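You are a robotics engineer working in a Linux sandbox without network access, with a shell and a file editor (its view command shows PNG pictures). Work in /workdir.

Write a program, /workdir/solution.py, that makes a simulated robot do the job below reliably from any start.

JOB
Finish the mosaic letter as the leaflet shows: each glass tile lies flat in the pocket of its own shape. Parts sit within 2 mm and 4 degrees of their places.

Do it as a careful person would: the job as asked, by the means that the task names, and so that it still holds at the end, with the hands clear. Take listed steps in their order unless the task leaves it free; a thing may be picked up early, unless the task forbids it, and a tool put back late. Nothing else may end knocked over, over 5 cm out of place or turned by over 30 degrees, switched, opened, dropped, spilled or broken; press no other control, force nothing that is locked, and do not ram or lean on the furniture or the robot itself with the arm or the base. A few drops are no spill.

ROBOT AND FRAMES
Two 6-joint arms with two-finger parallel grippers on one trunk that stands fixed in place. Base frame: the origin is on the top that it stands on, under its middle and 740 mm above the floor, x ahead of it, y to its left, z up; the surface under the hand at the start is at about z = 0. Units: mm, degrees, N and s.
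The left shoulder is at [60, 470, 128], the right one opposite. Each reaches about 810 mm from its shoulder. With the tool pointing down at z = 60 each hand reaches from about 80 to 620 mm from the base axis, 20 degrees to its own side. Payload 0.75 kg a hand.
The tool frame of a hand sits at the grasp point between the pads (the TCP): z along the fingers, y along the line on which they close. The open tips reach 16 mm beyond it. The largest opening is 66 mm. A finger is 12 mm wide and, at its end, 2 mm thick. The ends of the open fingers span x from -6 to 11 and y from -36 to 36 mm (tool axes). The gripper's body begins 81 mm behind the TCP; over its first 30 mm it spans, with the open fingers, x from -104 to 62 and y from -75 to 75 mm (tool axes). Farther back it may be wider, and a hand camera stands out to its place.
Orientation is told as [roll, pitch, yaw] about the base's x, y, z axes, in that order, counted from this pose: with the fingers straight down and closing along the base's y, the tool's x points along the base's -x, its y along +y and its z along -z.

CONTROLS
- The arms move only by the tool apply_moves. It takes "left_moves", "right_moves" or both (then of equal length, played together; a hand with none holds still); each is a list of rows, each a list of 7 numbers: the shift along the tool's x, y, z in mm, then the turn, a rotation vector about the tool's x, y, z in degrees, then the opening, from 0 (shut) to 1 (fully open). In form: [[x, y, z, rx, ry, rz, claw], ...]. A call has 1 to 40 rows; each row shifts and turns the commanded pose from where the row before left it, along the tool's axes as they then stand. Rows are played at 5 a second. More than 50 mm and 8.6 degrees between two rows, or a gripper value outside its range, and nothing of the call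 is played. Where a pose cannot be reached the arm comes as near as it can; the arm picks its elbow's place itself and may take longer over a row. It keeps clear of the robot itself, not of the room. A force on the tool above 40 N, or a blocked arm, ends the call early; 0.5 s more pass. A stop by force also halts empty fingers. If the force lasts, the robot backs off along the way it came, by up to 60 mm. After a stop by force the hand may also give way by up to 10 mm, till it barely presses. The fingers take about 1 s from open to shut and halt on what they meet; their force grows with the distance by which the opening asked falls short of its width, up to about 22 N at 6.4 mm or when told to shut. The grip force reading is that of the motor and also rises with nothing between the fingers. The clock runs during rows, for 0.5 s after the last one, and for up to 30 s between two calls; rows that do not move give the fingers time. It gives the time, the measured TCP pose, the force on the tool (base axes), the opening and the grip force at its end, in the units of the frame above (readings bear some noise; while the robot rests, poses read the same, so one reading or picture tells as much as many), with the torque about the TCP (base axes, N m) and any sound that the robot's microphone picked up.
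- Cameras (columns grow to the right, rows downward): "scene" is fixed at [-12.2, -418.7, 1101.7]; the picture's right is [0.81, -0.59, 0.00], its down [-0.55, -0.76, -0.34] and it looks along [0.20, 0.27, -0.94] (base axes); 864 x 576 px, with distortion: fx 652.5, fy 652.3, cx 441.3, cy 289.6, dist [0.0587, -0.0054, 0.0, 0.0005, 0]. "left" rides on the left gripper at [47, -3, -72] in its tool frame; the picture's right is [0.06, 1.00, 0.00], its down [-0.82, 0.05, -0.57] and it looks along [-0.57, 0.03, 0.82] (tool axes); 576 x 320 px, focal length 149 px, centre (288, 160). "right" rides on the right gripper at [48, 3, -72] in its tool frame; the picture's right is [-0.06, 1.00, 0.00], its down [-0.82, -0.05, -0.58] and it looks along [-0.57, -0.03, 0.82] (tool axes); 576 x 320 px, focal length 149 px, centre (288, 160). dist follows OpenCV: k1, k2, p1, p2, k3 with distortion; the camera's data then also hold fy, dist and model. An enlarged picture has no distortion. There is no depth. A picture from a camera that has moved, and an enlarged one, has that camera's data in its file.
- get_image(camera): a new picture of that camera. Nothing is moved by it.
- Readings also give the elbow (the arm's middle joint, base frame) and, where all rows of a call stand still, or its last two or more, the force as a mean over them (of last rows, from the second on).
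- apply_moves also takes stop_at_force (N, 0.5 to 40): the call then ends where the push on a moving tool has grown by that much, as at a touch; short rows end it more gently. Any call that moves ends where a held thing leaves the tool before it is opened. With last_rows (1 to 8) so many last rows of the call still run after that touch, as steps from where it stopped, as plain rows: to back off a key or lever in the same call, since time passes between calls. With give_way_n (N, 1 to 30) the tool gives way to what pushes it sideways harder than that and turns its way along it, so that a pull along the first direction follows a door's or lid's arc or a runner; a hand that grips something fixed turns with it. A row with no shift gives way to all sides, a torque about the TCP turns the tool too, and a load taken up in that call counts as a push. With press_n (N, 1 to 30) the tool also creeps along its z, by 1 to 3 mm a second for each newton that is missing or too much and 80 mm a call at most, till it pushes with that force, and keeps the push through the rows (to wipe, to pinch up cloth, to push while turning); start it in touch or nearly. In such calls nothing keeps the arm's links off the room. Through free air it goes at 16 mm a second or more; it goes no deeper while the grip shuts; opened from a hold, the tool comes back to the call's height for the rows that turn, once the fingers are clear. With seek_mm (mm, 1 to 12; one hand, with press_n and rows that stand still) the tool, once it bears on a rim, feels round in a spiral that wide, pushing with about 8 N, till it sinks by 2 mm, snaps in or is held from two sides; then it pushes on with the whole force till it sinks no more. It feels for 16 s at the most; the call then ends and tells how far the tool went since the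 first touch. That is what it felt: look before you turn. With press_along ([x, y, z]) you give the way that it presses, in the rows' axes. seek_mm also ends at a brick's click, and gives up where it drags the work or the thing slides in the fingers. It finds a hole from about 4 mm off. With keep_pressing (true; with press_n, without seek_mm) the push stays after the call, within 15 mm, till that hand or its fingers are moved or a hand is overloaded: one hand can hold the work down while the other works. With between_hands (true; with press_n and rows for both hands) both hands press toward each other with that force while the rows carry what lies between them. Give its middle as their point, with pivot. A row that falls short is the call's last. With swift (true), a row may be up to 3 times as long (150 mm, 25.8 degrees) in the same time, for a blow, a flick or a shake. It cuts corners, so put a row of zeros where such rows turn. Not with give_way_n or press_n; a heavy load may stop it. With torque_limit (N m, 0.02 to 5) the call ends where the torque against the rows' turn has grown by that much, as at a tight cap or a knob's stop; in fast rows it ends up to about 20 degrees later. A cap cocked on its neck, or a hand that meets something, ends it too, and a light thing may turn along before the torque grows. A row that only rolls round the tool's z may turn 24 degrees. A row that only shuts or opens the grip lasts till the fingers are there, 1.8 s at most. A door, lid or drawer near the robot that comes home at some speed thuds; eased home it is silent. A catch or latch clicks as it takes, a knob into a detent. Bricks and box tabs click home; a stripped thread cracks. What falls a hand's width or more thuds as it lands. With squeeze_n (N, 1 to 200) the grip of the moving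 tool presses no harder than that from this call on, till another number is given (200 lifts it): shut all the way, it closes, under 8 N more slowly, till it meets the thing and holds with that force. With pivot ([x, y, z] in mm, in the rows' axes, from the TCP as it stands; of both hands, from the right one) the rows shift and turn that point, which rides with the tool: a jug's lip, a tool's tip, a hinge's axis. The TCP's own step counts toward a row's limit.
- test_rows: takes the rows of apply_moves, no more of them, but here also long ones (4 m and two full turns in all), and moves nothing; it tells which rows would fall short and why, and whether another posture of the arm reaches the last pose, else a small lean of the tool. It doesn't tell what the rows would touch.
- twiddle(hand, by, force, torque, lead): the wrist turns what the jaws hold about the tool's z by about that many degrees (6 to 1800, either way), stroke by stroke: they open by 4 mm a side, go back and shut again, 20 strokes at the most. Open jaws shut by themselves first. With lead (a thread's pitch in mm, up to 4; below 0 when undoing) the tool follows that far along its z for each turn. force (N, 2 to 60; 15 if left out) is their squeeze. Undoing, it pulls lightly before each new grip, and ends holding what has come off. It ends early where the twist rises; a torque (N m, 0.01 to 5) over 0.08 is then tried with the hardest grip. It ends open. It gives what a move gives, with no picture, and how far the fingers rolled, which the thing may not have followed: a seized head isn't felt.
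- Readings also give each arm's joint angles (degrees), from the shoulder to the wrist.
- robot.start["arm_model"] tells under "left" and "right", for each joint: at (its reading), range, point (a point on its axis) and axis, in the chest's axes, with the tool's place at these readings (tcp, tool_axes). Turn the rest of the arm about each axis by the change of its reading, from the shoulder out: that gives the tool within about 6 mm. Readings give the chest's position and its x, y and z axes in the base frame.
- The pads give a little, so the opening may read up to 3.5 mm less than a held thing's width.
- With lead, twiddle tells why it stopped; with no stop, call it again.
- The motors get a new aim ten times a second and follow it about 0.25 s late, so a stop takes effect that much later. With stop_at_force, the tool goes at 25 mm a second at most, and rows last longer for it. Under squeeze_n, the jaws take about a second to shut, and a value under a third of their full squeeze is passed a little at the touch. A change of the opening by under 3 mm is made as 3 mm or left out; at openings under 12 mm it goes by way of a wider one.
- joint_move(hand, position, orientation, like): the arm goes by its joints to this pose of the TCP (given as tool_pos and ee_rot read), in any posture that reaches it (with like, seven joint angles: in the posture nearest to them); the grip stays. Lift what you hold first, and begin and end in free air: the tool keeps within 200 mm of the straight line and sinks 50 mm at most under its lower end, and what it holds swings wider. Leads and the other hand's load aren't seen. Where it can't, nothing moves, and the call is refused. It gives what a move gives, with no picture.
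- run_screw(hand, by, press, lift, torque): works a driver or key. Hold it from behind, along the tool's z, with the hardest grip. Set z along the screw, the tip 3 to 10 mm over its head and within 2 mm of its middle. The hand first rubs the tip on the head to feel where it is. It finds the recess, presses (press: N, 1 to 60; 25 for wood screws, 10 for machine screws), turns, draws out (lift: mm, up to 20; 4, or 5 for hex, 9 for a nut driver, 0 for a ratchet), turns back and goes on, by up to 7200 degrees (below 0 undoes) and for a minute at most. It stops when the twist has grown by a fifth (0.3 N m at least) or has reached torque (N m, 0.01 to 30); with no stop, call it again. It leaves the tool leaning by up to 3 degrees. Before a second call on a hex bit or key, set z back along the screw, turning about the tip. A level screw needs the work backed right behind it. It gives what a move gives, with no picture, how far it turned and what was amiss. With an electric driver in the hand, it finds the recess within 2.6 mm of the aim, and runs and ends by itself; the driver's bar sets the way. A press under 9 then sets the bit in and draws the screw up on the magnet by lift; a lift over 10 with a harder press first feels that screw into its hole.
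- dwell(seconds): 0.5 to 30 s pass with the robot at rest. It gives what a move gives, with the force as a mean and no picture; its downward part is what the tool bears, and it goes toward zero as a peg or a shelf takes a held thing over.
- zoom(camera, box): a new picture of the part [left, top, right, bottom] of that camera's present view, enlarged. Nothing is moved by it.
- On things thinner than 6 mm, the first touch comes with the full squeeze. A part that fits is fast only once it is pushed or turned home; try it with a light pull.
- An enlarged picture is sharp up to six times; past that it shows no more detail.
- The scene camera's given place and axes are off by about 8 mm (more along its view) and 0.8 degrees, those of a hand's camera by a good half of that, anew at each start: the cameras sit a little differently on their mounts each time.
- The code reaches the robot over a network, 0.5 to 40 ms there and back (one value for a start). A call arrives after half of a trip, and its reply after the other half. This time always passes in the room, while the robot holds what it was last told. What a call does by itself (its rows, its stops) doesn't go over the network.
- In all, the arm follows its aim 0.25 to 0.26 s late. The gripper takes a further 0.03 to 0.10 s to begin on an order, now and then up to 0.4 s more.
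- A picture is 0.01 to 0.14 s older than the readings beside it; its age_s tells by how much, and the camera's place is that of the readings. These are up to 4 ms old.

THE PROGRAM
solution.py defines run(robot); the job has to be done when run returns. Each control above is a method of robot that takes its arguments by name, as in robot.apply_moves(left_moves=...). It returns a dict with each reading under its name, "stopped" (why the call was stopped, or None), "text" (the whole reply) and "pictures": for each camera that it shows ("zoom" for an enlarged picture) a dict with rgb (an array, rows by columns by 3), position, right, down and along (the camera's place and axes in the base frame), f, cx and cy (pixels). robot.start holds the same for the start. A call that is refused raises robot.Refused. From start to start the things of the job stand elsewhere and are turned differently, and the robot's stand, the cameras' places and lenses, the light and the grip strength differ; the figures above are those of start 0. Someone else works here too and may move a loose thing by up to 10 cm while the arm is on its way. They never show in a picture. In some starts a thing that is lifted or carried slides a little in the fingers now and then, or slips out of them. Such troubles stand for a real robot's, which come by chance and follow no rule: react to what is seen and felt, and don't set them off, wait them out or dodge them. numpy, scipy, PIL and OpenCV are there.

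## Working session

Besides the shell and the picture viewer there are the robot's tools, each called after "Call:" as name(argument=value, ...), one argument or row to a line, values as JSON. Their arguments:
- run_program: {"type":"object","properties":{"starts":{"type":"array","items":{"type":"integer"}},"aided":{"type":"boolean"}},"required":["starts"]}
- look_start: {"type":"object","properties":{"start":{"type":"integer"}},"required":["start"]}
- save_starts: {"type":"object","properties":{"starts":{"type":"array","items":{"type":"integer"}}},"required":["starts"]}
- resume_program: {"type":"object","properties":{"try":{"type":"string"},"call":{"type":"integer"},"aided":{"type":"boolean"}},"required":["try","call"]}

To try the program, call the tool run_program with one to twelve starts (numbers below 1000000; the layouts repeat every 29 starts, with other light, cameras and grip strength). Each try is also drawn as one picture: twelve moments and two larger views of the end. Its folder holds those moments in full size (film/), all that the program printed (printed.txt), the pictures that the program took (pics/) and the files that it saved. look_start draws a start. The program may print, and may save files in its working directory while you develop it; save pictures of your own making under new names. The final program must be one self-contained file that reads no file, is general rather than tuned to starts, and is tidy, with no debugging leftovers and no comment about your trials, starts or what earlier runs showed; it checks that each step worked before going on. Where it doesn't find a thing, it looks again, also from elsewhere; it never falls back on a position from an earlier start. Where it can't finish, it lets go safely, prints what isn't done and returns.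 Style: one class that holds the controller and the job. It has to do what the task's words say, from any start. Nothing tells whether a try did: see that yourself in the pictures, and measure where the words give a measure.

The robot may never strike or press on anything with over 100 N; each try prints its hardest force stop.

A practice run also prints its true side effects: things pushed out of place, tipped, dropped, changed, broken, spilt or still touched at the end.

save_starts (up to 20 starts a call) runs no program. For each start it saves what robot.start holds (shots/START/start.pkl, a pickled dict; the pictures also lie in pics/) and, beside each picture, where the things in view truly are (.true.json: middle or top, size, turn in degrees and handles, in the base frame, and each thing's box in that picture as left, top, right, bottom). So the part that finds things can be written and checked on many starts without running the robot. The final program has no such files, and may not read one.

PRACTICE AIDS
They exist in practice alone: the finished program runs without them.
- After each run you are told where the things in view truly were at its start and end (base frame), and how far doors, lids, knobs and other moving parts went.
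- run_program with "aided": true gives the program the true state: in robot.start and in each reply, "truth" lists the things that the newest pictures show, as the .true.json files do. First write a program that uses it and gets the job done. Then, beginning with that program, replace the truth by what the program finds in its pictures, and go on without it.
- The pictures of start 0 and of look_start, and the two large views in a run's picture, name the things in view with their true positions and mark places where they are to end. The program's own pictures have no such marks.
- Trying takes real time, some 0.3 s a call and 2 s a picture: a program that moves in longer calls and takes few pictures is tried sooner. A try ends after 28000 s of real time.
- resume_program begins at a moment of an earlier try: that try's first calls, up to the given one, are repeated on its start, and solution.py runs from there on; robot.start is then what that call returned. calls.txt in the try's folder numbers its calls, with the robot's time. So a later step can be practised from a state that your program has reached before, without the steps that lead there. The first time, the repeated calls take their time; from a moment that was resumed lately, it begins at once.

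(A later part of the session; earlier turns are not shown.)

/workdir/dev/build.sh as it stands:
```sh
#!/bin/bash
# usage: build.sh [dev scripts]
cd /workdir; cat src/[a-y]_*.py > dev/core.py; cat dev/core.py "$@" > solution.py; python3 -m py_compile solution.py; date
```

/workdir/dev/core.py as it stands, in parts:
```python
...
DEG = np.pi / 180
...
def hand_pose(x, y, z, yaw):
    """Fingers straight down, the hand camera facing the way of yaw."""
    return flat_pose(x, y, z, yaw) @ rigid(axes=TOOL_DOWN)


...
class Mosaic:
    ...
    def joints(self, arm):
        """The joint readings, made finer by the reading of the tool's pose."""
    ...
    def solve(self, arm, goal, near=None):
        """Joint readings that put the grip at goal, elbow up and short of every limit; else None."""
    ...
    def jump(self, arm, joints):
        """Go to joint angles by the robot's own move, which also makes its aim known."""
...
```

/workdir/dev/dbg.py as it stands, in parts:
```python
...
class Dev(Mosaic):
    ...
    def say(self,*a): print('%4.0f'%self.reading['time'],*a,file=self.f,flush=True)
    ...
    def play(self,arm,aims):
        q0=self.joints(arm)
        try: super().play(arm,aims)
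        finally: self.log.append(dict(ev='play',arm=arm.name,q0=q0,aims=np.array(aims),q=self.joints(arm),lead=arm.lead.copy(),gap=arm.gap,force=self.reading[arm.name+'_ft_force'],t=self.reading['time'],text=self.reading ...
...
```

```bash
cd /workdir && cat > dev/s5.py <<'E'
def run(robot):
    m=Dev(robot); arm=m.arms[0]
    q=m.solve(arm,hand_pose(60+545*np.cos(.9),470-545*np.sin(.9),90,0.3)); m.jump(arm,q)
    E=np.eye(6)*DEG
    for j,step,n in((5,.06,26),(0,.03,26),(4,.05,26),(3,.05,26),(2,.06,26),(1,.04,26)):
        m.play(arm,[arm.aim+E[j]*1.5]); m.play(arm,[arm.aim]*3); q0=m.joints(arm); out=[]
        for i in range(n):
            m.play(arm,[arm.aim+E[j]*step]); out.append((m.joints(arm)-q0)/DEG)
        out=np.array(out); m.say('joint',j,'step',step)
        for i in range(6):
            if np.ptp(out[:,i])>.09: m.say('  ',i,' '.join('%3.0f'%(100*x) for x in out[:,i]))
E
bash dev/build.sh dev/dbg.py dev/s5.py
```

```text
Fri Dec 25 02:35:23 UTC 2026
```

Call:
run_program(
  starts=[12],
  aided=true,
)

```text
start 12: the program ran to its end; ended at 126 s after 169 calls; force stops 0; side effects: none; picture: runs/017_start12/film.png
truly, at the start (base frame, mm): glass tile middle [249.0, -183.0, 7.0], turned -145.0 degrees; glass tile middle [160.0, 359.0, 7.0], turned -65.0 degrees; glass tile middle [99.0, -198.0, 7.0], turned -6.0 degrees; glass tile middle [291.0, 208.0, 7.0], turned 101.0 degrees; glass tile middle [300.0, -336.0, 7.0], turned 116.0 degrees; glass tile middle [130.0, 84.0, 7.0], turned 147.0 degrees; glass tile middle [186.0, -272.0, 7.0], turned -82.0 degrees; glass tile middle [459.0, -341.0, 7.0], turned -168.0 degrees; glass tile middle [371.0, 381.0, 7.0], turned 90.0 degrees; glass tile middle [288.0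, 288.0, 7.0], turned 98.0 degrees; glass tile middle [151.0, 183.0, 7.0], turned -167.0 degrees; glass tile middle [130.0, -84.0, 7.0], turned -37.0 degrees; mosaic letter blank middle [302.0, -10.0, 16.0], turned -90.0 degrees; leaflet middle [567.0, 29.0, 133.0], turned -90.0 degrees
truly, at the end (base frame, mm): glass tile middle [249.0, -183.0, 7.0], turned -145.0 degrees; glass tile middle [160.0, 359.0, 7.0], turned -65.0 degrees; glass tile middle [99.0, -198.0, 7.0], turned -6.0 degrees; glass tile middle [291.0, 208.0, 7.0], turned 101.0 degrees; glass tile middle [300.0, -336.0, 7.0], turned 116.0 degrees; glass tile middle [130.0, 84.0, 7.0], turned 147.0 degrees; glass tile middle [186.0, -272.0, 7.0], turned -82.0 degrees; glass tile middle [459.0, -341.0, 7.0], turned -168.0 degrees; glass tile middle [371.0, 381.0, 7.0], turned 90.0 degrees; glass tile middle [288.0, 288.0, 7.0], turned 98.0 degrees; glass tile middle [151.0, 183.0, 7.0], turned -167.0 degrees; glass tile middle [130.0, -84.0, 7.0], turned -37.0 degrees; mosaic letter blank middle [302.0, -10.0, 16.0], turned -90.0 degrees; leaflet middle [567.0, 29.0, 133.0], turned -90.0 degrees
```

```bash
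cd /workdir && cat runs/017*/log.txt
```

```text
  22 joint 5 step 0.06
  22    1   2   3   3   4   5   7   9  10  11  12  13  13  14  14  19  20  21  21  22  22  25  27  27  29  29  31
  22    2  -6  -8  -8  -9  -8  -9 -10 -10 -10 -10 -10  -9 -10 -12 -21 -21 -22 -22 -23 -23 -28 -33 -33 -35 -37 -37
  22    4   3   2   2   1   0   3   1   0  -0  -2  -2  -2  -2  -4   3   3   2   2   1   1   4   7   7   9   8   7
  22    5  -0   4   4  24  24  24  23  23  23  43  43  42  42  62  62  62  62  82  81  81 111 111 111 141 141 141
  43 joint 0 step 0.03
  43    0   1   8   8  18  18  19  28  29  30  36  38  38  49  49  51  51  59  60  61  68  68  69  77  78  88  89
  43    1   1   2   2   3   4   7   8   9  11  13  14  14  15  16  16  17  18  19  20  21  21  22  23  23  22  23
  43    2  -1  -8  -8 -11 -12 -21 -23 -24 -30 -28 -30 -30 -32 -31 -29 -29 -31 -32 -36 -36 -37 -36 -32 -30 -13  10
  43    4  -1   3   3   1   0   5  10   9  13  12  11  11   9   9   9   9  11  10  15  14  13  14  11  11 -23 -40
  43    5   0   9   9  19  19   4   4  -0  -0   3  -1  -1  -1  -0   0   0  10  10  11  19  19  19  23  24  19  20
  64 joint 4 step 0.05
  64    2   3  15  13  13  14  15  17  12  11  11  12  13  13  16  39  38  38  38  38  37  41   7   6   5   5   6
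  64    3   0   0  -1  -1  -1  -1  -1  23  23  23  22  27  27  27  29  22  23  23  23  23  22  24  24  24  24  20
  64    4   1  42  45  45  45  46  46 109 109 109 110 110 110 106  98 110 108 108 108 109 110 195 196 195 195 195
  84 joint 3 step 0.05
  84    0   1   2   2   3   3   3   4   3   3   4   4   4   5   7   7   6   6   5   6   8   8   9   9  10  10  10
  84    2   1   2  -4  -4  -5  -5  -6  -1   0  -1  -5  -6  -7 -11 -11 -11 -12 -17 -19 -22 -22 -26 -32 -32 -32 -31
  84    3   0   0  22  22  22  22  22  48  48  48  48  69  68  68  66  87  91  92  92 118 118 119 119 140 140 140
  84    4   1   1  -5  -4  -4  -4  -4  -2  -1  -1   2   2   3   7   7   8   9  10   9   8   8  10  13  13  13  13
 105 joint 2 step 0.06
 105    2   1   7  32  33  56  96 106  98  99 100  96 119 123 122 173 177 141 136 138 140 143 144 147 208 214 194
 105    4   9   6   2   2  -8 -26 -33  -1   0  -0   3  -1  -9  -7 -39 -44  24  28  26  24  25  23  18 -22 -25  24
 126 joint 1 step 0.04
 126    1   2   4   3   4   7   7   7  35  36  37  36  38  37  38  41  62  66  67  65  66  67  71  73 100 100 101
 126    2   1  -2   4  28  32  32  36  32  32  32  36  36  39  41  42  42  33  32  37  40  41  39  39  38  38  38
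 126    4  -1 -14 -18 -41 -41 -41 -42 -23 -23 -24 -26 -27 -41 -41 -43 -26 -19 -20 -24 -29 -31 -40 -41 -23 -23 -23
 126    5  -0   1   1  -1   2   5   5   2   2   2   2   2   1   1   0   1   1   1   1   1   1  -0  -0 -21 -21 -21
```

```bash
cd /workdir && ls && cat dev/build.sh && wc -l src/*.py dev/*.py && cat src/a_head.py
```

```text
__pycache__
dev
pics
runs
shots
solution.py
src
start0
#!/bin/bash
# usage: build.sh [dev scripts]
cd /workdir; cat src/[a-y]_*.py > dev/core.py; cat dev/core.py "$@" > solution.py; python3 -m py_compile solution.py; date
   261 src/a_head.py
   326 src/b_see.py
   360 src/c_move.py
   113 src/d_plan.py
   116 src/e_job.py
    24 dev/b1.py
    44 dev/b2.py
    19 dev/b3.py
    42 dev/c1.py
    16 dev/c2.py
  1176 dev/core.py
    43 dev/dbg.py
    28 dev/e1.py
    15 dev/e2.py
    18 dev/e3.py
    16 dev/e4.py
    16 dev/e5.py
    50 dev/f1.py
    10 dev/f2.py
    74 dev/fit.py
    26 dev/g1.py
    11 dev/k1.py
    18 dev/k2.py
    33 dev/kin.py
    45 dev/lib.py
    21 dev/n1.py
     7 dev/n2.py
    40 dev/n3.py
    53 dev/n4.py
    35 dev/p1.py
    19 dev/plot.py
    21 dev/r1.py
    17 dev/r2.py
    16 dev/s1.py
    29 dev/s2.py
    21 dev/s3.py
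    13 dev/s4.py
    11 dev/s5.py
    15 dev/sheet.py
    20 dev/show.py
    49 dev/t1.py
     8 dev/t2.py
    13 dev/util.py
  3308 total
"""Lay the twelve glass tiles of the mosaic letter U into their pockets.

The scene camera finds the blank, the leaflet and the tiles.  Each arm is then
calibrated with its hand camera, on its own fingertips and on the blank.  Tile
by tile, in the leaflet's order, a hand takes the tile by its inner and outer
edge, measures how it sits in the fingers and steers it into its pocket by
sight.  A tile that no arm can both reach and lay is first set down on a free
spot and taken anew.

Lengths are in mm, angles in radians unless named otherwise; poses are 4 x 4
matrices.  A hand's "grip" frame has the tool's axes and lies midway between
the ends of its fingers.
"""
import itertools
from types import SimpleNamespace

import cv2
import numpy as np
from scipy.optimize import least_squares
from scipy.spatial.transform import Rotation

DEG = np.pi / 180

# The kit.  The blank's frame lies on the table under its middle, with x toward
# the tips of the U.  The pockets are listed in the order of the leaflet's steps.
POCKETS = (
    ((101.43, 62.97), (101.44, 105.02), (54.22, 104.99), (70.00, 62.96)),
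    ((66.86, 62.94), (56.27, 90.64), (37.96, 105.00), (21.74, 104.96), (29.22, 62.86)),
    ((14.36, 62.93), (23.53, 77.62), (18.64, 104.89), (-10.55, 103.93), (-1.06, 62.75)),
    ((-7.45, 77.04), (-13.52, 103.31), (-60.01, 83.46), (-29.62, 53.44), (-15.12, 58.49)),
    ((-53.10, 27.71), (-41.31, 41.34), (-42.95, 62.44), (-62.55, 81.76), (-81.81, 61.67)),
    ((-54.75, 25.03), (-74.10, 47.90), (-88.71, 45.58), (-100.36, 16.75), (-59.54, 6.46)),
    ((-56.96, -18.84), (-58.44, -6.56), (-74.61, 7.24), (-100.77, 13.81), (-98.56, -25.76)),
    ((-65.21, -79.22), (-41.23, -44.83), (-55.96, -21.74), (-97.59, -28.56)),
    ((-1.30, -104.17), (-7.88, -76.31), (-23.65, -54.58), (-39.31, -46.22), (-63.13, -81.21)),
    ((37.38, -105.05), (28.95, -62.96), (6.57, -62.17), (-4.84, -76.07), (1.89, -104.86)),
    ((75.51, -62.93), (32.06, -62.97), (37.47, -90.09), (50.30, -104.84), (63.01, -104.90)),
    ((101.69, -104.78), (101.70, -62.94), (78.36, -62.97), (66.25, -105.05)),
)
COLOURS = ("green", "yellow", "blue", "white", "orange", "green",
           "red", "white", "blue", "yellow", "red", "orange")
HUES = {"red": (0.82, -0.41, -0.41), "orange": (0.72, -0.03, -0.69), "yellow": (0.49, 0.32, -0.81),
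        "green": (-0.73, 0.68, 0.05), "blue": (-0.58, -0.21, 0.79)}
RIM_HEIGHT, POCKET_DEPTH, POCKET_PLAY = 31.0, 4.0, 0.7
TILE_HEIGHT, TILE_ROUNDING = 13.0, 1.0
BEND_X, BEND_INNER, BEND_OUTER, TIPS_X = 2.94, 54.92, 111.0, 108.06
JIG_BLOCKS = (((-113, 55), (-36, 122)), ((-113, -127), (-35, -60)), ((-55, -55), (29, 55)))
JIG_HEIGHT = 15.0
# The leaflet's frame lies on the middle of its front foot, with x to its back.
LEAFLET_WIDTH, LEAFLET_DEPTH, LEAFLET_TOP = 420.0, 193.0, (149.0, 265.0)

# The robot.
FINGERTIPS = (3.3, 0.0, 16.0)
FULL_OPENING = 66.0
TOOL_DOWN = np.diag([-1.0, 1.0, -1.0])
# Balls (x, y, z, radius) that cover the gripper's body, in the grip frame.
GRIPPER_BODY = np.array(
    [(-3, y, -112, 25) for y in (-54, -27, 0, 27, 54)]
    + [(-3, y, -85, 22) for y in (-42, 42)]
    + [(-45, 0, -135, 22), (-82, 0, -135, 29), (45, 0, -92, 16), (-3, 0, -160, 36), (-3, 0, -216, 40)], float)
# Balls that cover the camera mast, in the base frame.
MAST = np.array([(0, 0, z, 52) for z in (5, 30)] + [(0, 0, z, 44) for z in (55, 75)]
                + [(-0.27 * (z - 90), 0, z, 21) for z in range(100, 460, 15)], float)
# Cylinders (radius, height) that cover an arm's foot.
ARM_FOOT = ((102.0, 6.0), (66.0, 72.0), (36.0, 150.0))
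# How far a joint's aim must lead it before it moves, backward and forward.
FRICTION_LEAD = np.radians([[-0.12, -2.0, -0.9, -0.15, -0.1, -0.15], [0.12, 0.0, 0.0, 0.15, 0.3, 0.15]])
JOINT_SCATTER = np.radians([0.06, 0.06, 0.06, 0.1, 0.08, 0.08])

WORK_AREA = ((-110.0, -720.0), (690.0, 720.0))
PARK = (270.0, 480.0, 200.0)
# Hand poses from which the blank is seen: short of its middle, aside, height and turn in degrees.
CALIBRATION_VIEWS = ((90, 0, 200, 0), (80, 110, 110, -70), (-10, 0, 130, 160), (80, -110, 110, 70), (220, 0, 90, 0),
                     (140, 60, 150, -30), (140, -60, 150, 30), (50, 0, 110, -100), (160, 0, 180, 0))
GRIP_HEIGHT, HOVER = 6.5, 26.0


class Trouble(Exception):
    """A step did not work out; the job goes on from a new look at things."""


def rigid(position=(0.0, 0.0, 0.0), rotvec=(0.0, 0.0, 0.0), axes=None):
    """The pose with this position, turned by a rotation vector or given by its axes."""
    pose = np.eye(4)
    pose[:3, 3] = position
    if axes is None:
        pose[:3, :3] = cv2.Rodrigues(np.array(rotvec, float))[0]
    else:
        u, _, v = np.linalg.svd(axes)
        pose[:3, :3] = u @ v
    return pose


def twist(six):
    return rigid(six[:3], six[3:6])


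def untwist(pose):
    return np.r_[pose[:3, 3], Rotation.from_matrix(pose[:3, :3]).as_rotvec()]


def inverse(pose):
    return np.linalg.inv(pose)


def moved(pose, points):
    return np.asarray(points, float) @ pose[:3, :3].T + pose[:3, 3]


def raised(pose, height):
    return rigid((0, 0, height)) @ pose


def flat_pose(x, y, z, yaw):
    return rigid((x, y, z), (0, 0, yaw))


def hand_pose(x, y, z, yaw):
    """Fingers straight down, the hand camera facing the way of yaw."""
    return flat_pose(x, y, z, yaw) @ rigid(axes=TOOL_DOWN)


def yaw_of(pose):
    return np.arctan2(pose[1, 0], pose[0, 0])


def tilt_of(pose):
    return np.arccos(min(1.0, abs(pose[2, 2])))


def offset(goal, pose):
    """Shift and turn that bring pose to goal, in the outer frame's axes."""
    return np.r_[goal[:3, 3] - pose[:3, 3], Rotation.from_matrix(goal[:3, :3] @ pose[:3, :3].T).as_rotvec()]


def row(before, after, claw):
    """The row of apply_moves that leads from one tool pose to another."""
    step = untwist(inverse(before) @ after)
    return [*step[:3].tolist(), *np.degrees(step[3:]).tolist(), claw]


def wrapped(angle):
    return (angle + np.pi) % (2 * np.pi) - np.pi


def unit(vectors):
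    return vectors / np.maximum(np.linalg.norm(vectors, axis=-1, keepdims=True), 1e-9)


def at_height(points, z):
    points = np.asarray(points, float)
    return np.concatenate([points, np.broadcast_to(z, points.shape[:-1])[..., None]], axis=-1)


def side_normals(polygon):
    along = unit(np.roll(polygon, -1, axis=0) - polygon)
    return np.c_[along[:, 1], -along[:, 0]]


def inset(polygon, by):
    normals = side_normals(polygon)
    reach = (normals * polygon).sum(axis=1) - by
    return np.array([np.linalg.solve(normals[[i - 1, i]], reach[[i - 1, i]]) for i in range(len(polygon))])


def centroid(polygon):
    moments = cv2.moments(polygon.astype(np.float32))
    return np.array([moments["m10"], moments["m01"]]) / moments["m00"]


def outline(polygon, z, step=2.0, margin=1.5):
    """Samples along a counter-clockwise polygon: rows of point, tangent and outward direction."""
    rows = []
    for a, b, normal in zip(polygon, np.roll(polygon, -1, axis=0), side_normals(polygon)):
        length = np.linalg.norm(b - a)
        spots = np.linspace(margin, length - margin, max(2, int(length / step))) if length > 3 * margin \
            else [length / 2]
        rows += [[(*(a + (b - a) * s / length), z), (*((b - a) / length), 0), (*normal, 0)] for s in spots]
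    return np.array(rows)


def prism(polygon, low, high):
    return np.vstack([at_height(polygon, low), at_height(polygon, high)])


def prism_distance(points, polygon, height):
    """About how far points lie outside a convex prism that stands on z = 0."""
    normals = side_normals(polygon)
    aside = (points[..., :2] @ normals.T - (normals * polygon).sum(axis=1)).max(axis=-1)
    return corner_distance(aside, points[..., 2] - height)


def corner_distance(a, b):
    return np.where((a > 0) & (b > 0), np.hypot(a, b), np.maximum(a, b))


def rectangle(low, high):
    return np.array([low, (high[0], low[1]), high, (low[0], high[1])], float)


def letter_shape():
    """The outline of the U, counter-clockwise."""
    turn = np.linspace(90 * DEG, 270 * DEG, 46)
    arc = np.c_[np.cos(turn), np.sin(turn)]
    return np.vstack([[(TIPS_X, BEND_OUTER)], arc * BEND_OUTER + (BEND_X, 0),
                      [(TIPS_X, -BEND_OUTER), (TIPS_X, -BEND_INNER)],
                      arc[::-1] * BEND_INNER + (BEND_X, 0), [(TIPS_X, BEND_INNER)]])


def finger_corners(opening, side, depths):
    """Corners of a finger's cross sections at these distances from its end, in the grip frame."""
    return np.array([(x, side * (opening / 2 + y), -d) for d in depths
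                     for x in (5.0 + 0.197 * d, -5.0 - 0.355 * d)
                     for y in (-0.09 + 0.1 * d, 1.59 + 0.454 * d)])


def finger_edges(opening):
    """The outline of both fingers' ends as the hand camera sees it; rows as from outline."""
    rows = []
    for side in (1, -1):
        ends, backs = finger_corners(opening, side, (0, 22)).reshape(2, 4, 3)
        for a, b, outward in ((ends[1], backs[1], (0, side, 0)), (ends[0], ends[2], (0, -side, 0)),
                              (ends[2], backs[2], (0, -side, 0))):
            rows += [(a + share * (b - a), unit(b - a), outward) for share in np.linspace(0.1, 0.9, 12)]
    return np.array(rows)


def project(view, points):
    """Pixel positions of points given in the camera's frame."""
    return points[..., :2] / np.maximum(points[..., 2:], 1e-3) * view.f + view.centre


def pixels(view, points):
    return project(view, moved(inverse(view.pose), points))


def sample(image, where):
    """The image at these pixel positions; NaN outside it."""
    grid = np.clip(where - 0.5, -1e4, 1e4).reshape(where.shape[0], -1, 2).astype(np.float32)
    values = cv2.remap(image, grid, None, cv2.INTER_LINEAR, borderMode=cv2.BORDER_CONSTANT,
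                       borderValue=(np.nan,) * 3)
    return values.reshape(where.shape[:-1] + image.shape[2:])


class Mosaic:
    """The controller and the job."""

    def __init__(self, robot):
        self.robot = robot
        self.reading = robot.start
        self.random = np.random.default_rng(0)
        self.arms = [self.make_arm(name) for name in ("left", "right")]
        self.scene = self.make_view(robot.start["pictures"]["scene"])
        self.pockets = [np.array(pocket, float) for pocket in POCKETS]
        self.shapes = [inset(pocket, POCKET_PLAY) - centroid(pocket) for pocket in self.pockets]
        self.seats = [rigid((*centroid(pocket), RIM_HEIGHT - POCKET_DEPTH)) for pocket in self.pockets]
        self.blank = None
        self.leaflet = None
        self.loose = {}
        self.laid = set()
```

```bash
cd /workdir && cat src/b_see.py
```

```text
    # ---------------------------------------------------------------- pictures

    @staticmethod
    def make_view(picture):
        axes = np.stack([picture[name] for name in ("right", "down", "along")], axis=1)
        return SimpleNamespace(image=np.asarray(picture["rgb"], np.float32), f=picture["f"],
                               centre=np.array([picture["cx"], picture["cy"]]),
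                               pose=rigid(picture["position"], axes=axes), covers=[])

    def look(self, arm, points=None):
        """A picture by an arm's camera, or by the scene camera, enlarged so as to frame these points."""
        lens = arm.lens if arm else self.scene
        if arm:
            lens.pose = self.grip_pose(arm) @ arm.mount
        size = np.array(lens.image.shape[1::-1], float)
        low, high = np.zeros(2), size
        if points is not None:
            where = np.clip(pixels(lens, points), 0, size)
            low, high = where.min(axis=0), where.max(axis=0)
        half = size / 2 * np.clip(((high - low) / size).max(), 1 / 6, 1)
        middle = np.clip((low + high) / 2, half, size - half)
        box = np.clip([middle - half, middle + half], 0, size).ravel()
        reply = self.robot.zoom(camera=arm.name if arm else "scene", box=box.tolist())
        view = self.make_view(reply["pictures"]["zoom"])
        view.pose = lens.pose
        if arm:
            view.covers = [moved(self.grip_pose(arm), finger_corners(self.opening(arm), side, (0, 55)))
                           for side in (1, -1)]
        return view

    @staticmethod
    def hidden(view, covers, margin):
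        """An image that is 1 where convex bodies, given by their corners, stand in the way."""
        mask = np.zeros(view.image.shape[:2], np.uint8)
        for corners in covers:
            seen = moved(inverse(view.pose), corners)
            if seen[:, 2].min() > 3:
                hull = cv2.convexHull(np.clip(project(view, seen), -1e4, 1e4).astype(np.int32))
                cv2.fillConvexPoly(mask, hull, 1)
                cv2.polylines(mask, [hull], True, 1, 1 + int(2 * margin * view.f / seen[:, 2].max()))
        return mask.astype(np.float32)

    @staticmethod
    def contrast(view, kind):
        """An image whose values fall as one leaves a thing of this kind across its outline."""
        if kind in HUES:
            return view.image @ np.float32(HUES[kind])
        weights = {"white": (0.1, 0.2, 0.7), "pocket": (0, -0.4, -0.6), "finger": (-0.33, -0.33, -0.33)}
        return view.image @ np.float32(weights[kind])

    # ------------------------------------------------------------ model fitting

    def scan(self, view, pose, edges, kind, spread, width, pivot=None):
        """Search widely round pose, at random and ever more closely, for the best match of the edges."""
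        pivot = pose if pivot is None else pivot
        edges = edges[::max(1, len(edges) // 250)]
        points = moved(inverse(pivot) @ pose, edges[:, 0])
        outward = edges[:, 2] @ (inverse(pivot) @ pose)[:3, :3].T
        to_camera = inverse(view.pose) @ pivot
        scale = view.f / np.linalg.norm(moved(to_camera, points.mean(axis=0)))
        image, spread = self.contrast(view, kind), np.array(spread, float)
        guesses = self.random.normal(size=(4000, 6)) * spread
        for coarse in (3.0, 2.0, 1.5, 1.0, 1.0, 0.7):
            blurred = cv2.GaussianBlur(image, (0, 0), max(0.6, 0.3 * coarse * width * scale))
            turns = Rotation.from_rotvec(guesses[:, 3:]).as_matrix().transpose(0, 2, 1)
            inner, outer = (sample(blurred, project(view, moved(to_camera, p @ turns + guesses[:, None, :3])))
                            for p in (points - coarse * width * outward, points + 0.6 * width * outward))
            fall = np.clip(np.nan_to_num(inner - outer), -35, 35)
            best = guesses[np.argsort(-(np.abs(fall) if kind == "white" else fall).mean(axis=1))[:30]]
            scatter = 0.3 * np.cov(best.T) + np.diag(0.002 * spread ** 2)
            guesses = np.vstack([best, best[self.random.integers(30, size=1200)]
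                                 + self.random.multivariate_normal(np.zeros(6), scatter, 1200)])
        return pivot @ twist(best[0]) @ inverse(pivot) @ pose

    def measure_edges(self, view, image, mask, pose, edges, reach, either_way):
        """Find each model edge across its direction.

        Returns, for the samples in view, the pixels that a small twist of the model moves them by,
        their distance from the edge found (NaN if there is none) and their pixels per mm.
        """
        to_camera = inverse(view.pose) @ pose
        seen = moved(to_camera, edges[:, 0])
        where = project(view, seen)
        along = unit(project(view, moved(to_camera, edges[:, 0] + edges[:, 1])) - where)
        across = np.c_[-along[:, 1], along[:, 0]]
        scale = ((project(view, moved(to_camera, edges[:, 0] + edges[:, 2])) - where) * across).sum(axis=1)
        across, scale = across * np.sign(scale)[:, None], np.abs(scale)
        keep = (seen[:, 2] > 20) & (scale > 0.3) & (sample(mask, where[:, None])[:, 0] == 0)
        if not keep.any():
            return np.zeros((0, 6)), np.zeros(0), np.zeros(0)
        edges, seen, where, along, across, scale = (a[keep] for a in (edges, seen, where, along, across, scale))
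        window = np.maximum(reach * scale, 1.5)[:, None]
        steps = np.arange(-np.ceil(window.max()) - 1.5, np.ceil(window.max()) + 1.6, 0.5)
        line = where[:, None] + steps[:, None] * across[:, None]
        profile = sum(sample(image, line + shift * along[:, None]) for shift in (-1.3, 0, 1.3)) / 3
        fall = np.nan_to_num(profile[:, :-3] - profile[:, 3:])
        steps = steps[:-3] + 0.75
        fall = np.abs(fall) if either_way else fall
        merit = np.where(np.abs(steps) <= window + 0.5, fall * np.exp(-0.5 * (steps / window) ** 2), -1)
        merit[:, 1:-1] *= (fall[:, 1:-1] >= fall[:, :-2]) & (fall[:, 1:-1] >= fall[:, 2:])
        peak = np.clip(merit.argmax(axis=1), 1, len(steps) - 2)
        before, top, after = (fall[np.arange(len(peak)), peak + i] for i in (-1, 0, 1))
        distance = steps[peak] + 0.25 * np.clip((after - before) / np.maximum(2 * top - before - after, 1e-6), -1, 1)
        distance[(top < 3.5) | (merit.max(axis=1) <= 0)] = np.nan
        pull = view.f / seen[:, 2:] * np.c_[across, -(across * seen[:, :2]).sum(axis=1) / seen[:, 2]]
        pull = pull @ to_camera[:3, :3]
        return np.c_[pull, np.cross(edges[:, 0], pull)], distance, scale

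    def fit(self, sights, pose, kind, spread, reaches, expected=None, about=np.eye(4)):
        """Refine a pose on the edges in several pictures.

        sights lists (view, mask, function from pose to edges).  spread is how far the model's frame
        about may stray from where it is expected.  support is the share of the edges in view that match.
        """
        expected = pose if expected is None else expected
        images = [self.contrast(view, kind) for view, _, _ in sights]
        turn, scaling = about[:3, :3].T, np.eye(7)
        scaling[:6, :6] = np.block([[turn, turn @ np.cross(np.eye(3), about[:3, 3]).T], [0 * turn, turn]])
        # A seventh unknown takes up the pixels by which glare widens the pale rim.
        scaling /= np.r_[spread, 1.0 if kind == "pocket" else 0.001][:, None]
        stiffness = scaling.T @ scaling
        for reach in reaches:
            parts = [self.measure_edges(view, image, mask, pose, edges(pose), reach, kind == "white")
                     for (view, mask, edges), image in zip(sights, images)]
            slopes, distance, scale = (np.concatenate(part) for part in zip(*parts))
            in_view, found = len(distance), np.isfinite(distance)
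            slopes, distance, scale = np.c_[slopes[found], np.ones(found.sum())], distance[found], scale[found]
            strayed, change = np.r_[untwist(inverse(expected) @ pose), 0], np.zeros(7)
            for narrowing in (1.5, 2, 3, 4, 6, 8):
                miss = (distance - slopes @ change) / np.maximum(reach * scale / narrowing, 0.45)
                weight = 1 / (1 + miss ** 2) ** 2
                change = np.linalg.solve(slopes.T @ (slopes * weight[:, None]) + stiffness,
                                         slopes.T @ (weight * distance) - stiffness @ strayed)
            pose = pose @ twist(change)
        matches = int((np.abs(distance - slopes @ change) < np.maximum(0.3 * scale, 0.7)).sum())
        return SimpleNamespace(pose=pose, matches=matches, in_view=in_view, support=matches / max(in_view, 1))

    def match_outlines(self, view, area, shapes, low, high, count):
        """Slide and turn flat shapes over an area; yields (shape's index, x, y, yaw, share that matches).

        Sides that face the camera are looked for at the height low, the others at the height high.
        """
        cell, ways = 2.0, 16
        fine = np.stack(np.meshgrid(*(np.arange(a, b, cell / 2) for a, b in zip(*area))), axis=-1)
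        ground = fine[::2, ::2]
        tensors = []
        for z in (low, high):
            flat = cv2.GaussianBlur(sample(view.image, pixels(view, at_height(fine, z))), (0, 0), 0.8)
            dy, dx = (np.nan_to_num(d) for d in np.gradient(flat, axis=(0, 1)))
            tensors.append([cv2.blur((a * b).sum(axis=2), (2, 2))[::2, ::2] for a, b in ((dx, dx), (dx, dy), (dy, dy))])
        border = int(max(np.abs(edges[:, 0, :2]).max() for edges in shapes) * 1.5 / cell) + 2
        maps = []
        for angle in np.arange(ways) * 2 * np.pi / ways:
            c, s = np.cos(angle), np.sin(angle)
            xx, xy, yy = np.where((view.pose[:2, 3] - ground) @ (c, s) > 0, *tensors)
            power = np.maximum(c * c * xx + 2 * c * s * xy + s * s * yy, 0)
            strength = np.clip(np.sqrt(power) / 8 - 0.2, 0, 1) * (power / (xx + yy + 1e-6)) ** 3
            strength = 0.5 * strength + 0.5 * cv2.dilate(strength, np.ones((3, 3)))
            maps.append(np.pad((100 * strength).astype(np.uint16), border))
        rows, columns = ground.shape[:2]
        for index, edges in enumerate(shapes):
            best, best_yaw = np.zeros((rows, columns), np.uint16), np.zeros((rows, columns))
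            turns = int(np.linalg.norm(edges[:, 0, :2], axis=1).max() * 2)
            for yaw in np.arange(turns) * 2 * np.pi / turns:
                shifts = np.rint(moved(flat_pose(0, 0, 0, yaw), edges[:, 0])[:, :2] / cell).astype(int) + border
                facing = np.rint((np.arctan2(edges[:, 2, 1], edges[:, 2, 0]) + yaw) * ways / (2 * np.pi)).astype(int)
                total = np.zeros_like(best)
                for (i, j), way in zip(shifts, facing % ways):
                    total += maps[way][j:j + rows, i:i + columns]
                best_yaw[total > best] = yaw
                best = np.maximum(best, total)
            for _ in range(count):
                j, i = np.unravel_index(best.argmax(), best.shape)
                yield index, *ground[j, i], best_yaw[j, i], best[j, i] / (100 * len(edges))
                best[max(j - 6, 0):j + 7, max(i - 6, 0):i + 7] = 0

    # -------------------------------------------------------------- the blank

    def rim_edges(self, step=2.0):
        """The edges of the blank's pale top, with 'outward' pointing onto it."""
        border = outline(letter_shape(), RIM_HEIGHT, step, 3.0) * np.array([1, 1, -1])[:, None]
        return np.vstack([border] + [outline(pocket, RIM_HEIGHT, step)
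                                     for k, pocket in enumerate(self.pockets) if k not in self.laid])

    def rough_rim(self):
        return np.vstack([outline(inset(pocket, 0.5), RIM_HEIGHT, 14.0, 5.0) for pocket in self.pockets])

    def fit_blank(self, view, pose, spread, reaches, about=rigid((0, 0, RIM_HEIGHT))):
        edges = self.rim_edges()
        covers = [moved(pose @ self.seats[k], prism(self.shapes[k], POCKET_DEPTH, TILE_HEIGHT)) for k in self.laid]
        sight = (view, self.hidden(view, view.covers + covers, 1.5), lambda _: edges)
        return self.fit([sight], pose, "pocket", spread, reaches, about=about)

    def blank_corners(self, margin):
        reach = BEND_OUTER + margin
        return moved(self.blank, at_height(rectangle((-reach, -reach), (reach, reach)), RIM_HEIGHT))

    def find_blank(self):
        """Find the blank with the scene camera, and correct that camera's pose by it."""
        view = self.look(None)
        guesses = list(self.match_outlines(view, WORK_AREA, [self.rough_rim()], RIM_HEIGHT, RIM_HEIGHT, 4))
        for _, x, y, yaw, _ in guesses:
            self.blank = flat_pose(x, y, 0, yaw)
            view = self.look(None, self.blank_corners(15))
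            pose = self.scan(view, self.blank, self.rim_edges(), "pocket", (4, 4, 6, 0.01, 0.01, 0.03), 1.8)
            found = self.fit_blank(view, pose, (15, 15, 15, 0.02, 0.02, 0.05), (1.5, 1.0, 0.7, 0.5))
            if found.support > 0.55:
                self.blank = flat_pose(*found.pose[:2, 3], 0, yaw_of(found.pose))
                self.scene.pose = self.blank @ inverse(found.pose) @ self.scene.pose
                return True
        self.blank = None
        return False

    # ------------------------------------------------------------- the leaflet

    def find_leaflet(self):
        """Find the leaflet as a bright leaning rectangle that faces the robot."""
        view = self.look(None)
        slope = np.hypot(*LEAFLET_TOP)
        face = np.array([(0, 1, 0), (LEAFLET_TOP[0] / slope, 0, LEAFLET_TOP[1] / slope)])
        edges = outline(rectangle((-LEAFLET_WIDTH / 2, 0), (LEAFLET_WIDTH / 2, slope)), 0, 20.0, 10.0)[..., :2] @ face
        paper = np.log(view.image.min(axis=2) + 20)
        guesses = np.array(list(itertools.product(np.arange(250, 700, 7.0), np.arange(-420, 421, 7.0),
                                                  np.arange(-30, 31, 2.5) * DEG)))
        for width in (7.0, 5.0, 3.0, 2.5):
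            blurred = cv2.GaussianBlur(paper, (0, 0), 0.15 * width)
            scores = []
            for part in np.array_split(guesses, 1 + len(guesses) // 5000):
                turns = Rotation.from_rotvec(np.outer(part[:, 2], (0, 0, 1))).as_matrix().transpose(0, 2, 1)
                inner, outer = (sample(blurred, pixels(view, (edges[:, 0] + by * edges[:, 2]) @ turns
                                                       + at_height(part[:, None, :2], 0)))
                                for by in (-width, width))
                bright = np.nan_to_num(np.clip(inner - np.percentile(paper[::8, ::8], 97), -0.6, -0.2) + 0.4)
                scores.append((np.clip(np.nan_to_num(inner - outer), -0.1, 0.3) + 0.5 * bright).mean(axis=1))
            scores = np.concatenate(scores)
            best = guesses[np.argsort(-scores)[:40]]
            guesses = np.vstack([best, np.repeat(best, 60, axis=0)
                                 + self.random.normal(size=(2400, 3)) * (0.6, 0.6, 0.003) * width])
        self.leaflet = flat_pose(best[0, 0], best[0, 1], 0, best[0, 2])
        return scores.max()

    # --------------------------------------------------------------- the tiles

    def tile_edges(self, k, view, pose, foot=True):
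        """A tile's edges in a picture: its rounded top all round, and the foot of the sides that face the camera."""
        edges = outline(self.shapes[k], 0.0, 1.5, 2.0)
        sight = moved(inverse(pose), view.pose[:3, 3]) - edges[:, 0]
        slant = np.arctan2((sight * edges[:, 2]).sum(axis=1), sight[:, 2])
        shown = np.sin(slant) * TILE_HEIGHT * view.f / np.linalg.norm(sight, axis=1) > 3.5
        top, bend = edges.copy(), np.where(slant > 0, 30 * DEG, -slant)
        top[:, 0] -= TILE_ROUNDING * (1 - np.cos(bend))[:, None] * edges[:, 2]
        top[:, 0, 2] = TILE_HEIGHT - TILE_ROUNDING * (1 - np.sin(bend))
        return np.vstack([top, edges[shown & foot]])

    def tile_corners(self, k, pose, margin=0.0):
        shape = self.shapes[k] + margin * unit(self.shapes[k])
        return moved(pose, prism(shape, 0, TILE_HEIGHT))

    def fit_tile(self, view, k, pose, spread, reaches, expected=None, about=np.eye(4)):
        """Fit a tile's silhouette; seen is the share of it that is in view."""
        sight = (view, self.hidden(view, view.covers, 1.0), lambda at: self.tile_edges(k, view, at))
        found = self.fit([sight], pose, COLOURS[k], spread, reaches, expected, about)
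        found.seen = found.in_view / len(self.tile_edges(k, view, pose))
        return found

    def colour_match(self, view, k, pose):
        """From 0 to 1, how well the colours within a tile's silhouette suit that tile."""
        edge = self.tile_edges(k, view, pose, foot=False)
        inner = np.vstack([edge[:, 0] - by * edge[:, 2] for by in (1.5, 4, 8)])
        inside, table = (sample(view.image, pixels(view, moved(pose, points))[:, None])[:, 0]
                         for points in (inner, edge[:, 0] + 12 * edge[:, 2]))
        inside, table = (colours[np.isfinite(colours[:, 0])] for colours in (inside, table))
        if min(len(inside), len(table)) < 10:
            return 0.0
        table = table[np.argsort(np.ptp(table, axis=1) / (table.sum(axis=1) + 1))[:len(table) // 2]].mean(axis=0)
        colour = inside.mean(axis=0) * table.mean() / (table + 1)
        chroma = colour - colour.mean()
        vivid = np.linalg.norm(chroma)
        if COLOURS[k] == "white":
            return float(np.clip((32 - vivid) / 14, 0, 1) * np.clip((colour.mean() / table.mean() - 0.85) / 0.15, 0, 1))
        hue_error = np.arccos(np.clip(chroma @ unit(np.array(HUES[COLOURS[k]])) / max(vivid, 1e-6), -1, 1))
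        return float(np.clip((32 * DEG - hue_error) / (14 * DEG), 0, 1) * np.clip((vivid - 4) / 12, 0, 1))

    def spot_tiles(self, view, area, wanted, floor=0.0):
        """The wanted tiles that seem to lie flat at the height floor in an area, as (score, tile, pose)."""
        wanted, spotted = list(wanted), []
        shapes = [outline(self.shapes[k], 0, 6.0, 3.0) for k in wanted]
        for index, x, y, yaw, share in self.match_outlines(view, area, shapes, floor, floor + TILE_HEIGHT - 1, 5):
            k, pose = wanted[index], flat_pose(x, y, floor, yaw)
            if share < 0.4 or self.colour_match(view, k, pose) == 0:
                continue
            found = self.fit_tile(view, k, pose, (5, 5, 1, 0.003, 0.003, 0.2), (3.0, 2.0, 1.2, 0.8))
            score = (share + found.support) / 2 * min(1.0, found.seen + 0.15) \
                * (0.6 + 0.4 * self.colour_match(view, k, found.pose))
            spotted.append((score, k, flat_pose(*found.pose[:2, 3], floor, yaw_of(found.pose))))
        return spotted

    def note_tiles(self, spotted):
        """Enter the best of these sightings in the map, one for each tile and for each place."""
        noted = {}
        for score, k, pose in sorted(spotted, key=lambda sighting: -sighting[0]):
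            taken = any(np.linalg.norm(pose[:3, 3] - other[:3, 3]) < 22 for other in noted.values())
            if score > 0.68 and k not in noted and not taken:
                noted[k] = pose
        self.loose = {k: pose for k, pose in self.loose.items()
                      if all(np.linalg.norm(pose[:3, 3] - other[:3, 3]) >= 22 for other in noted.values())}
        self.loose.update(noted)
        return noted

    def unlaid(self):
        return [k for k in range(len(POCKETS)) if k not in self.laid]

    def survey(self):
        """Look for all loose tiles with the scene camera, part by part of the table."""
        (x0, y0), (x1, y1) = WORK_AREA
        spotted = []
        for xs, ys in itertools.product(itertools.pairwise(np.linspace(x0, x1, 3)),
                                        itertools.pairwise(np.linspace(y0, y1, 4))):
            area = ((xs[0] - 35, ys[0] - 35), (xs[1] + 35, ys[1] + 35))
            spotted += self.spot_tiles(self.look(None, at_height(rectangle(*area), 0)), area, self.unlaid())
        return self.note_tiles([s for s in spotted if self.on_open_table(s[2])])

    def on_open_table(self, pose):
        return self.low_distance(pose[None, :3, 3] + (0, 0, 2), tiles=False)[0] > 8 \
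            and self.leaflet_distance(pose[None, :3, 3])[0] > 8
```

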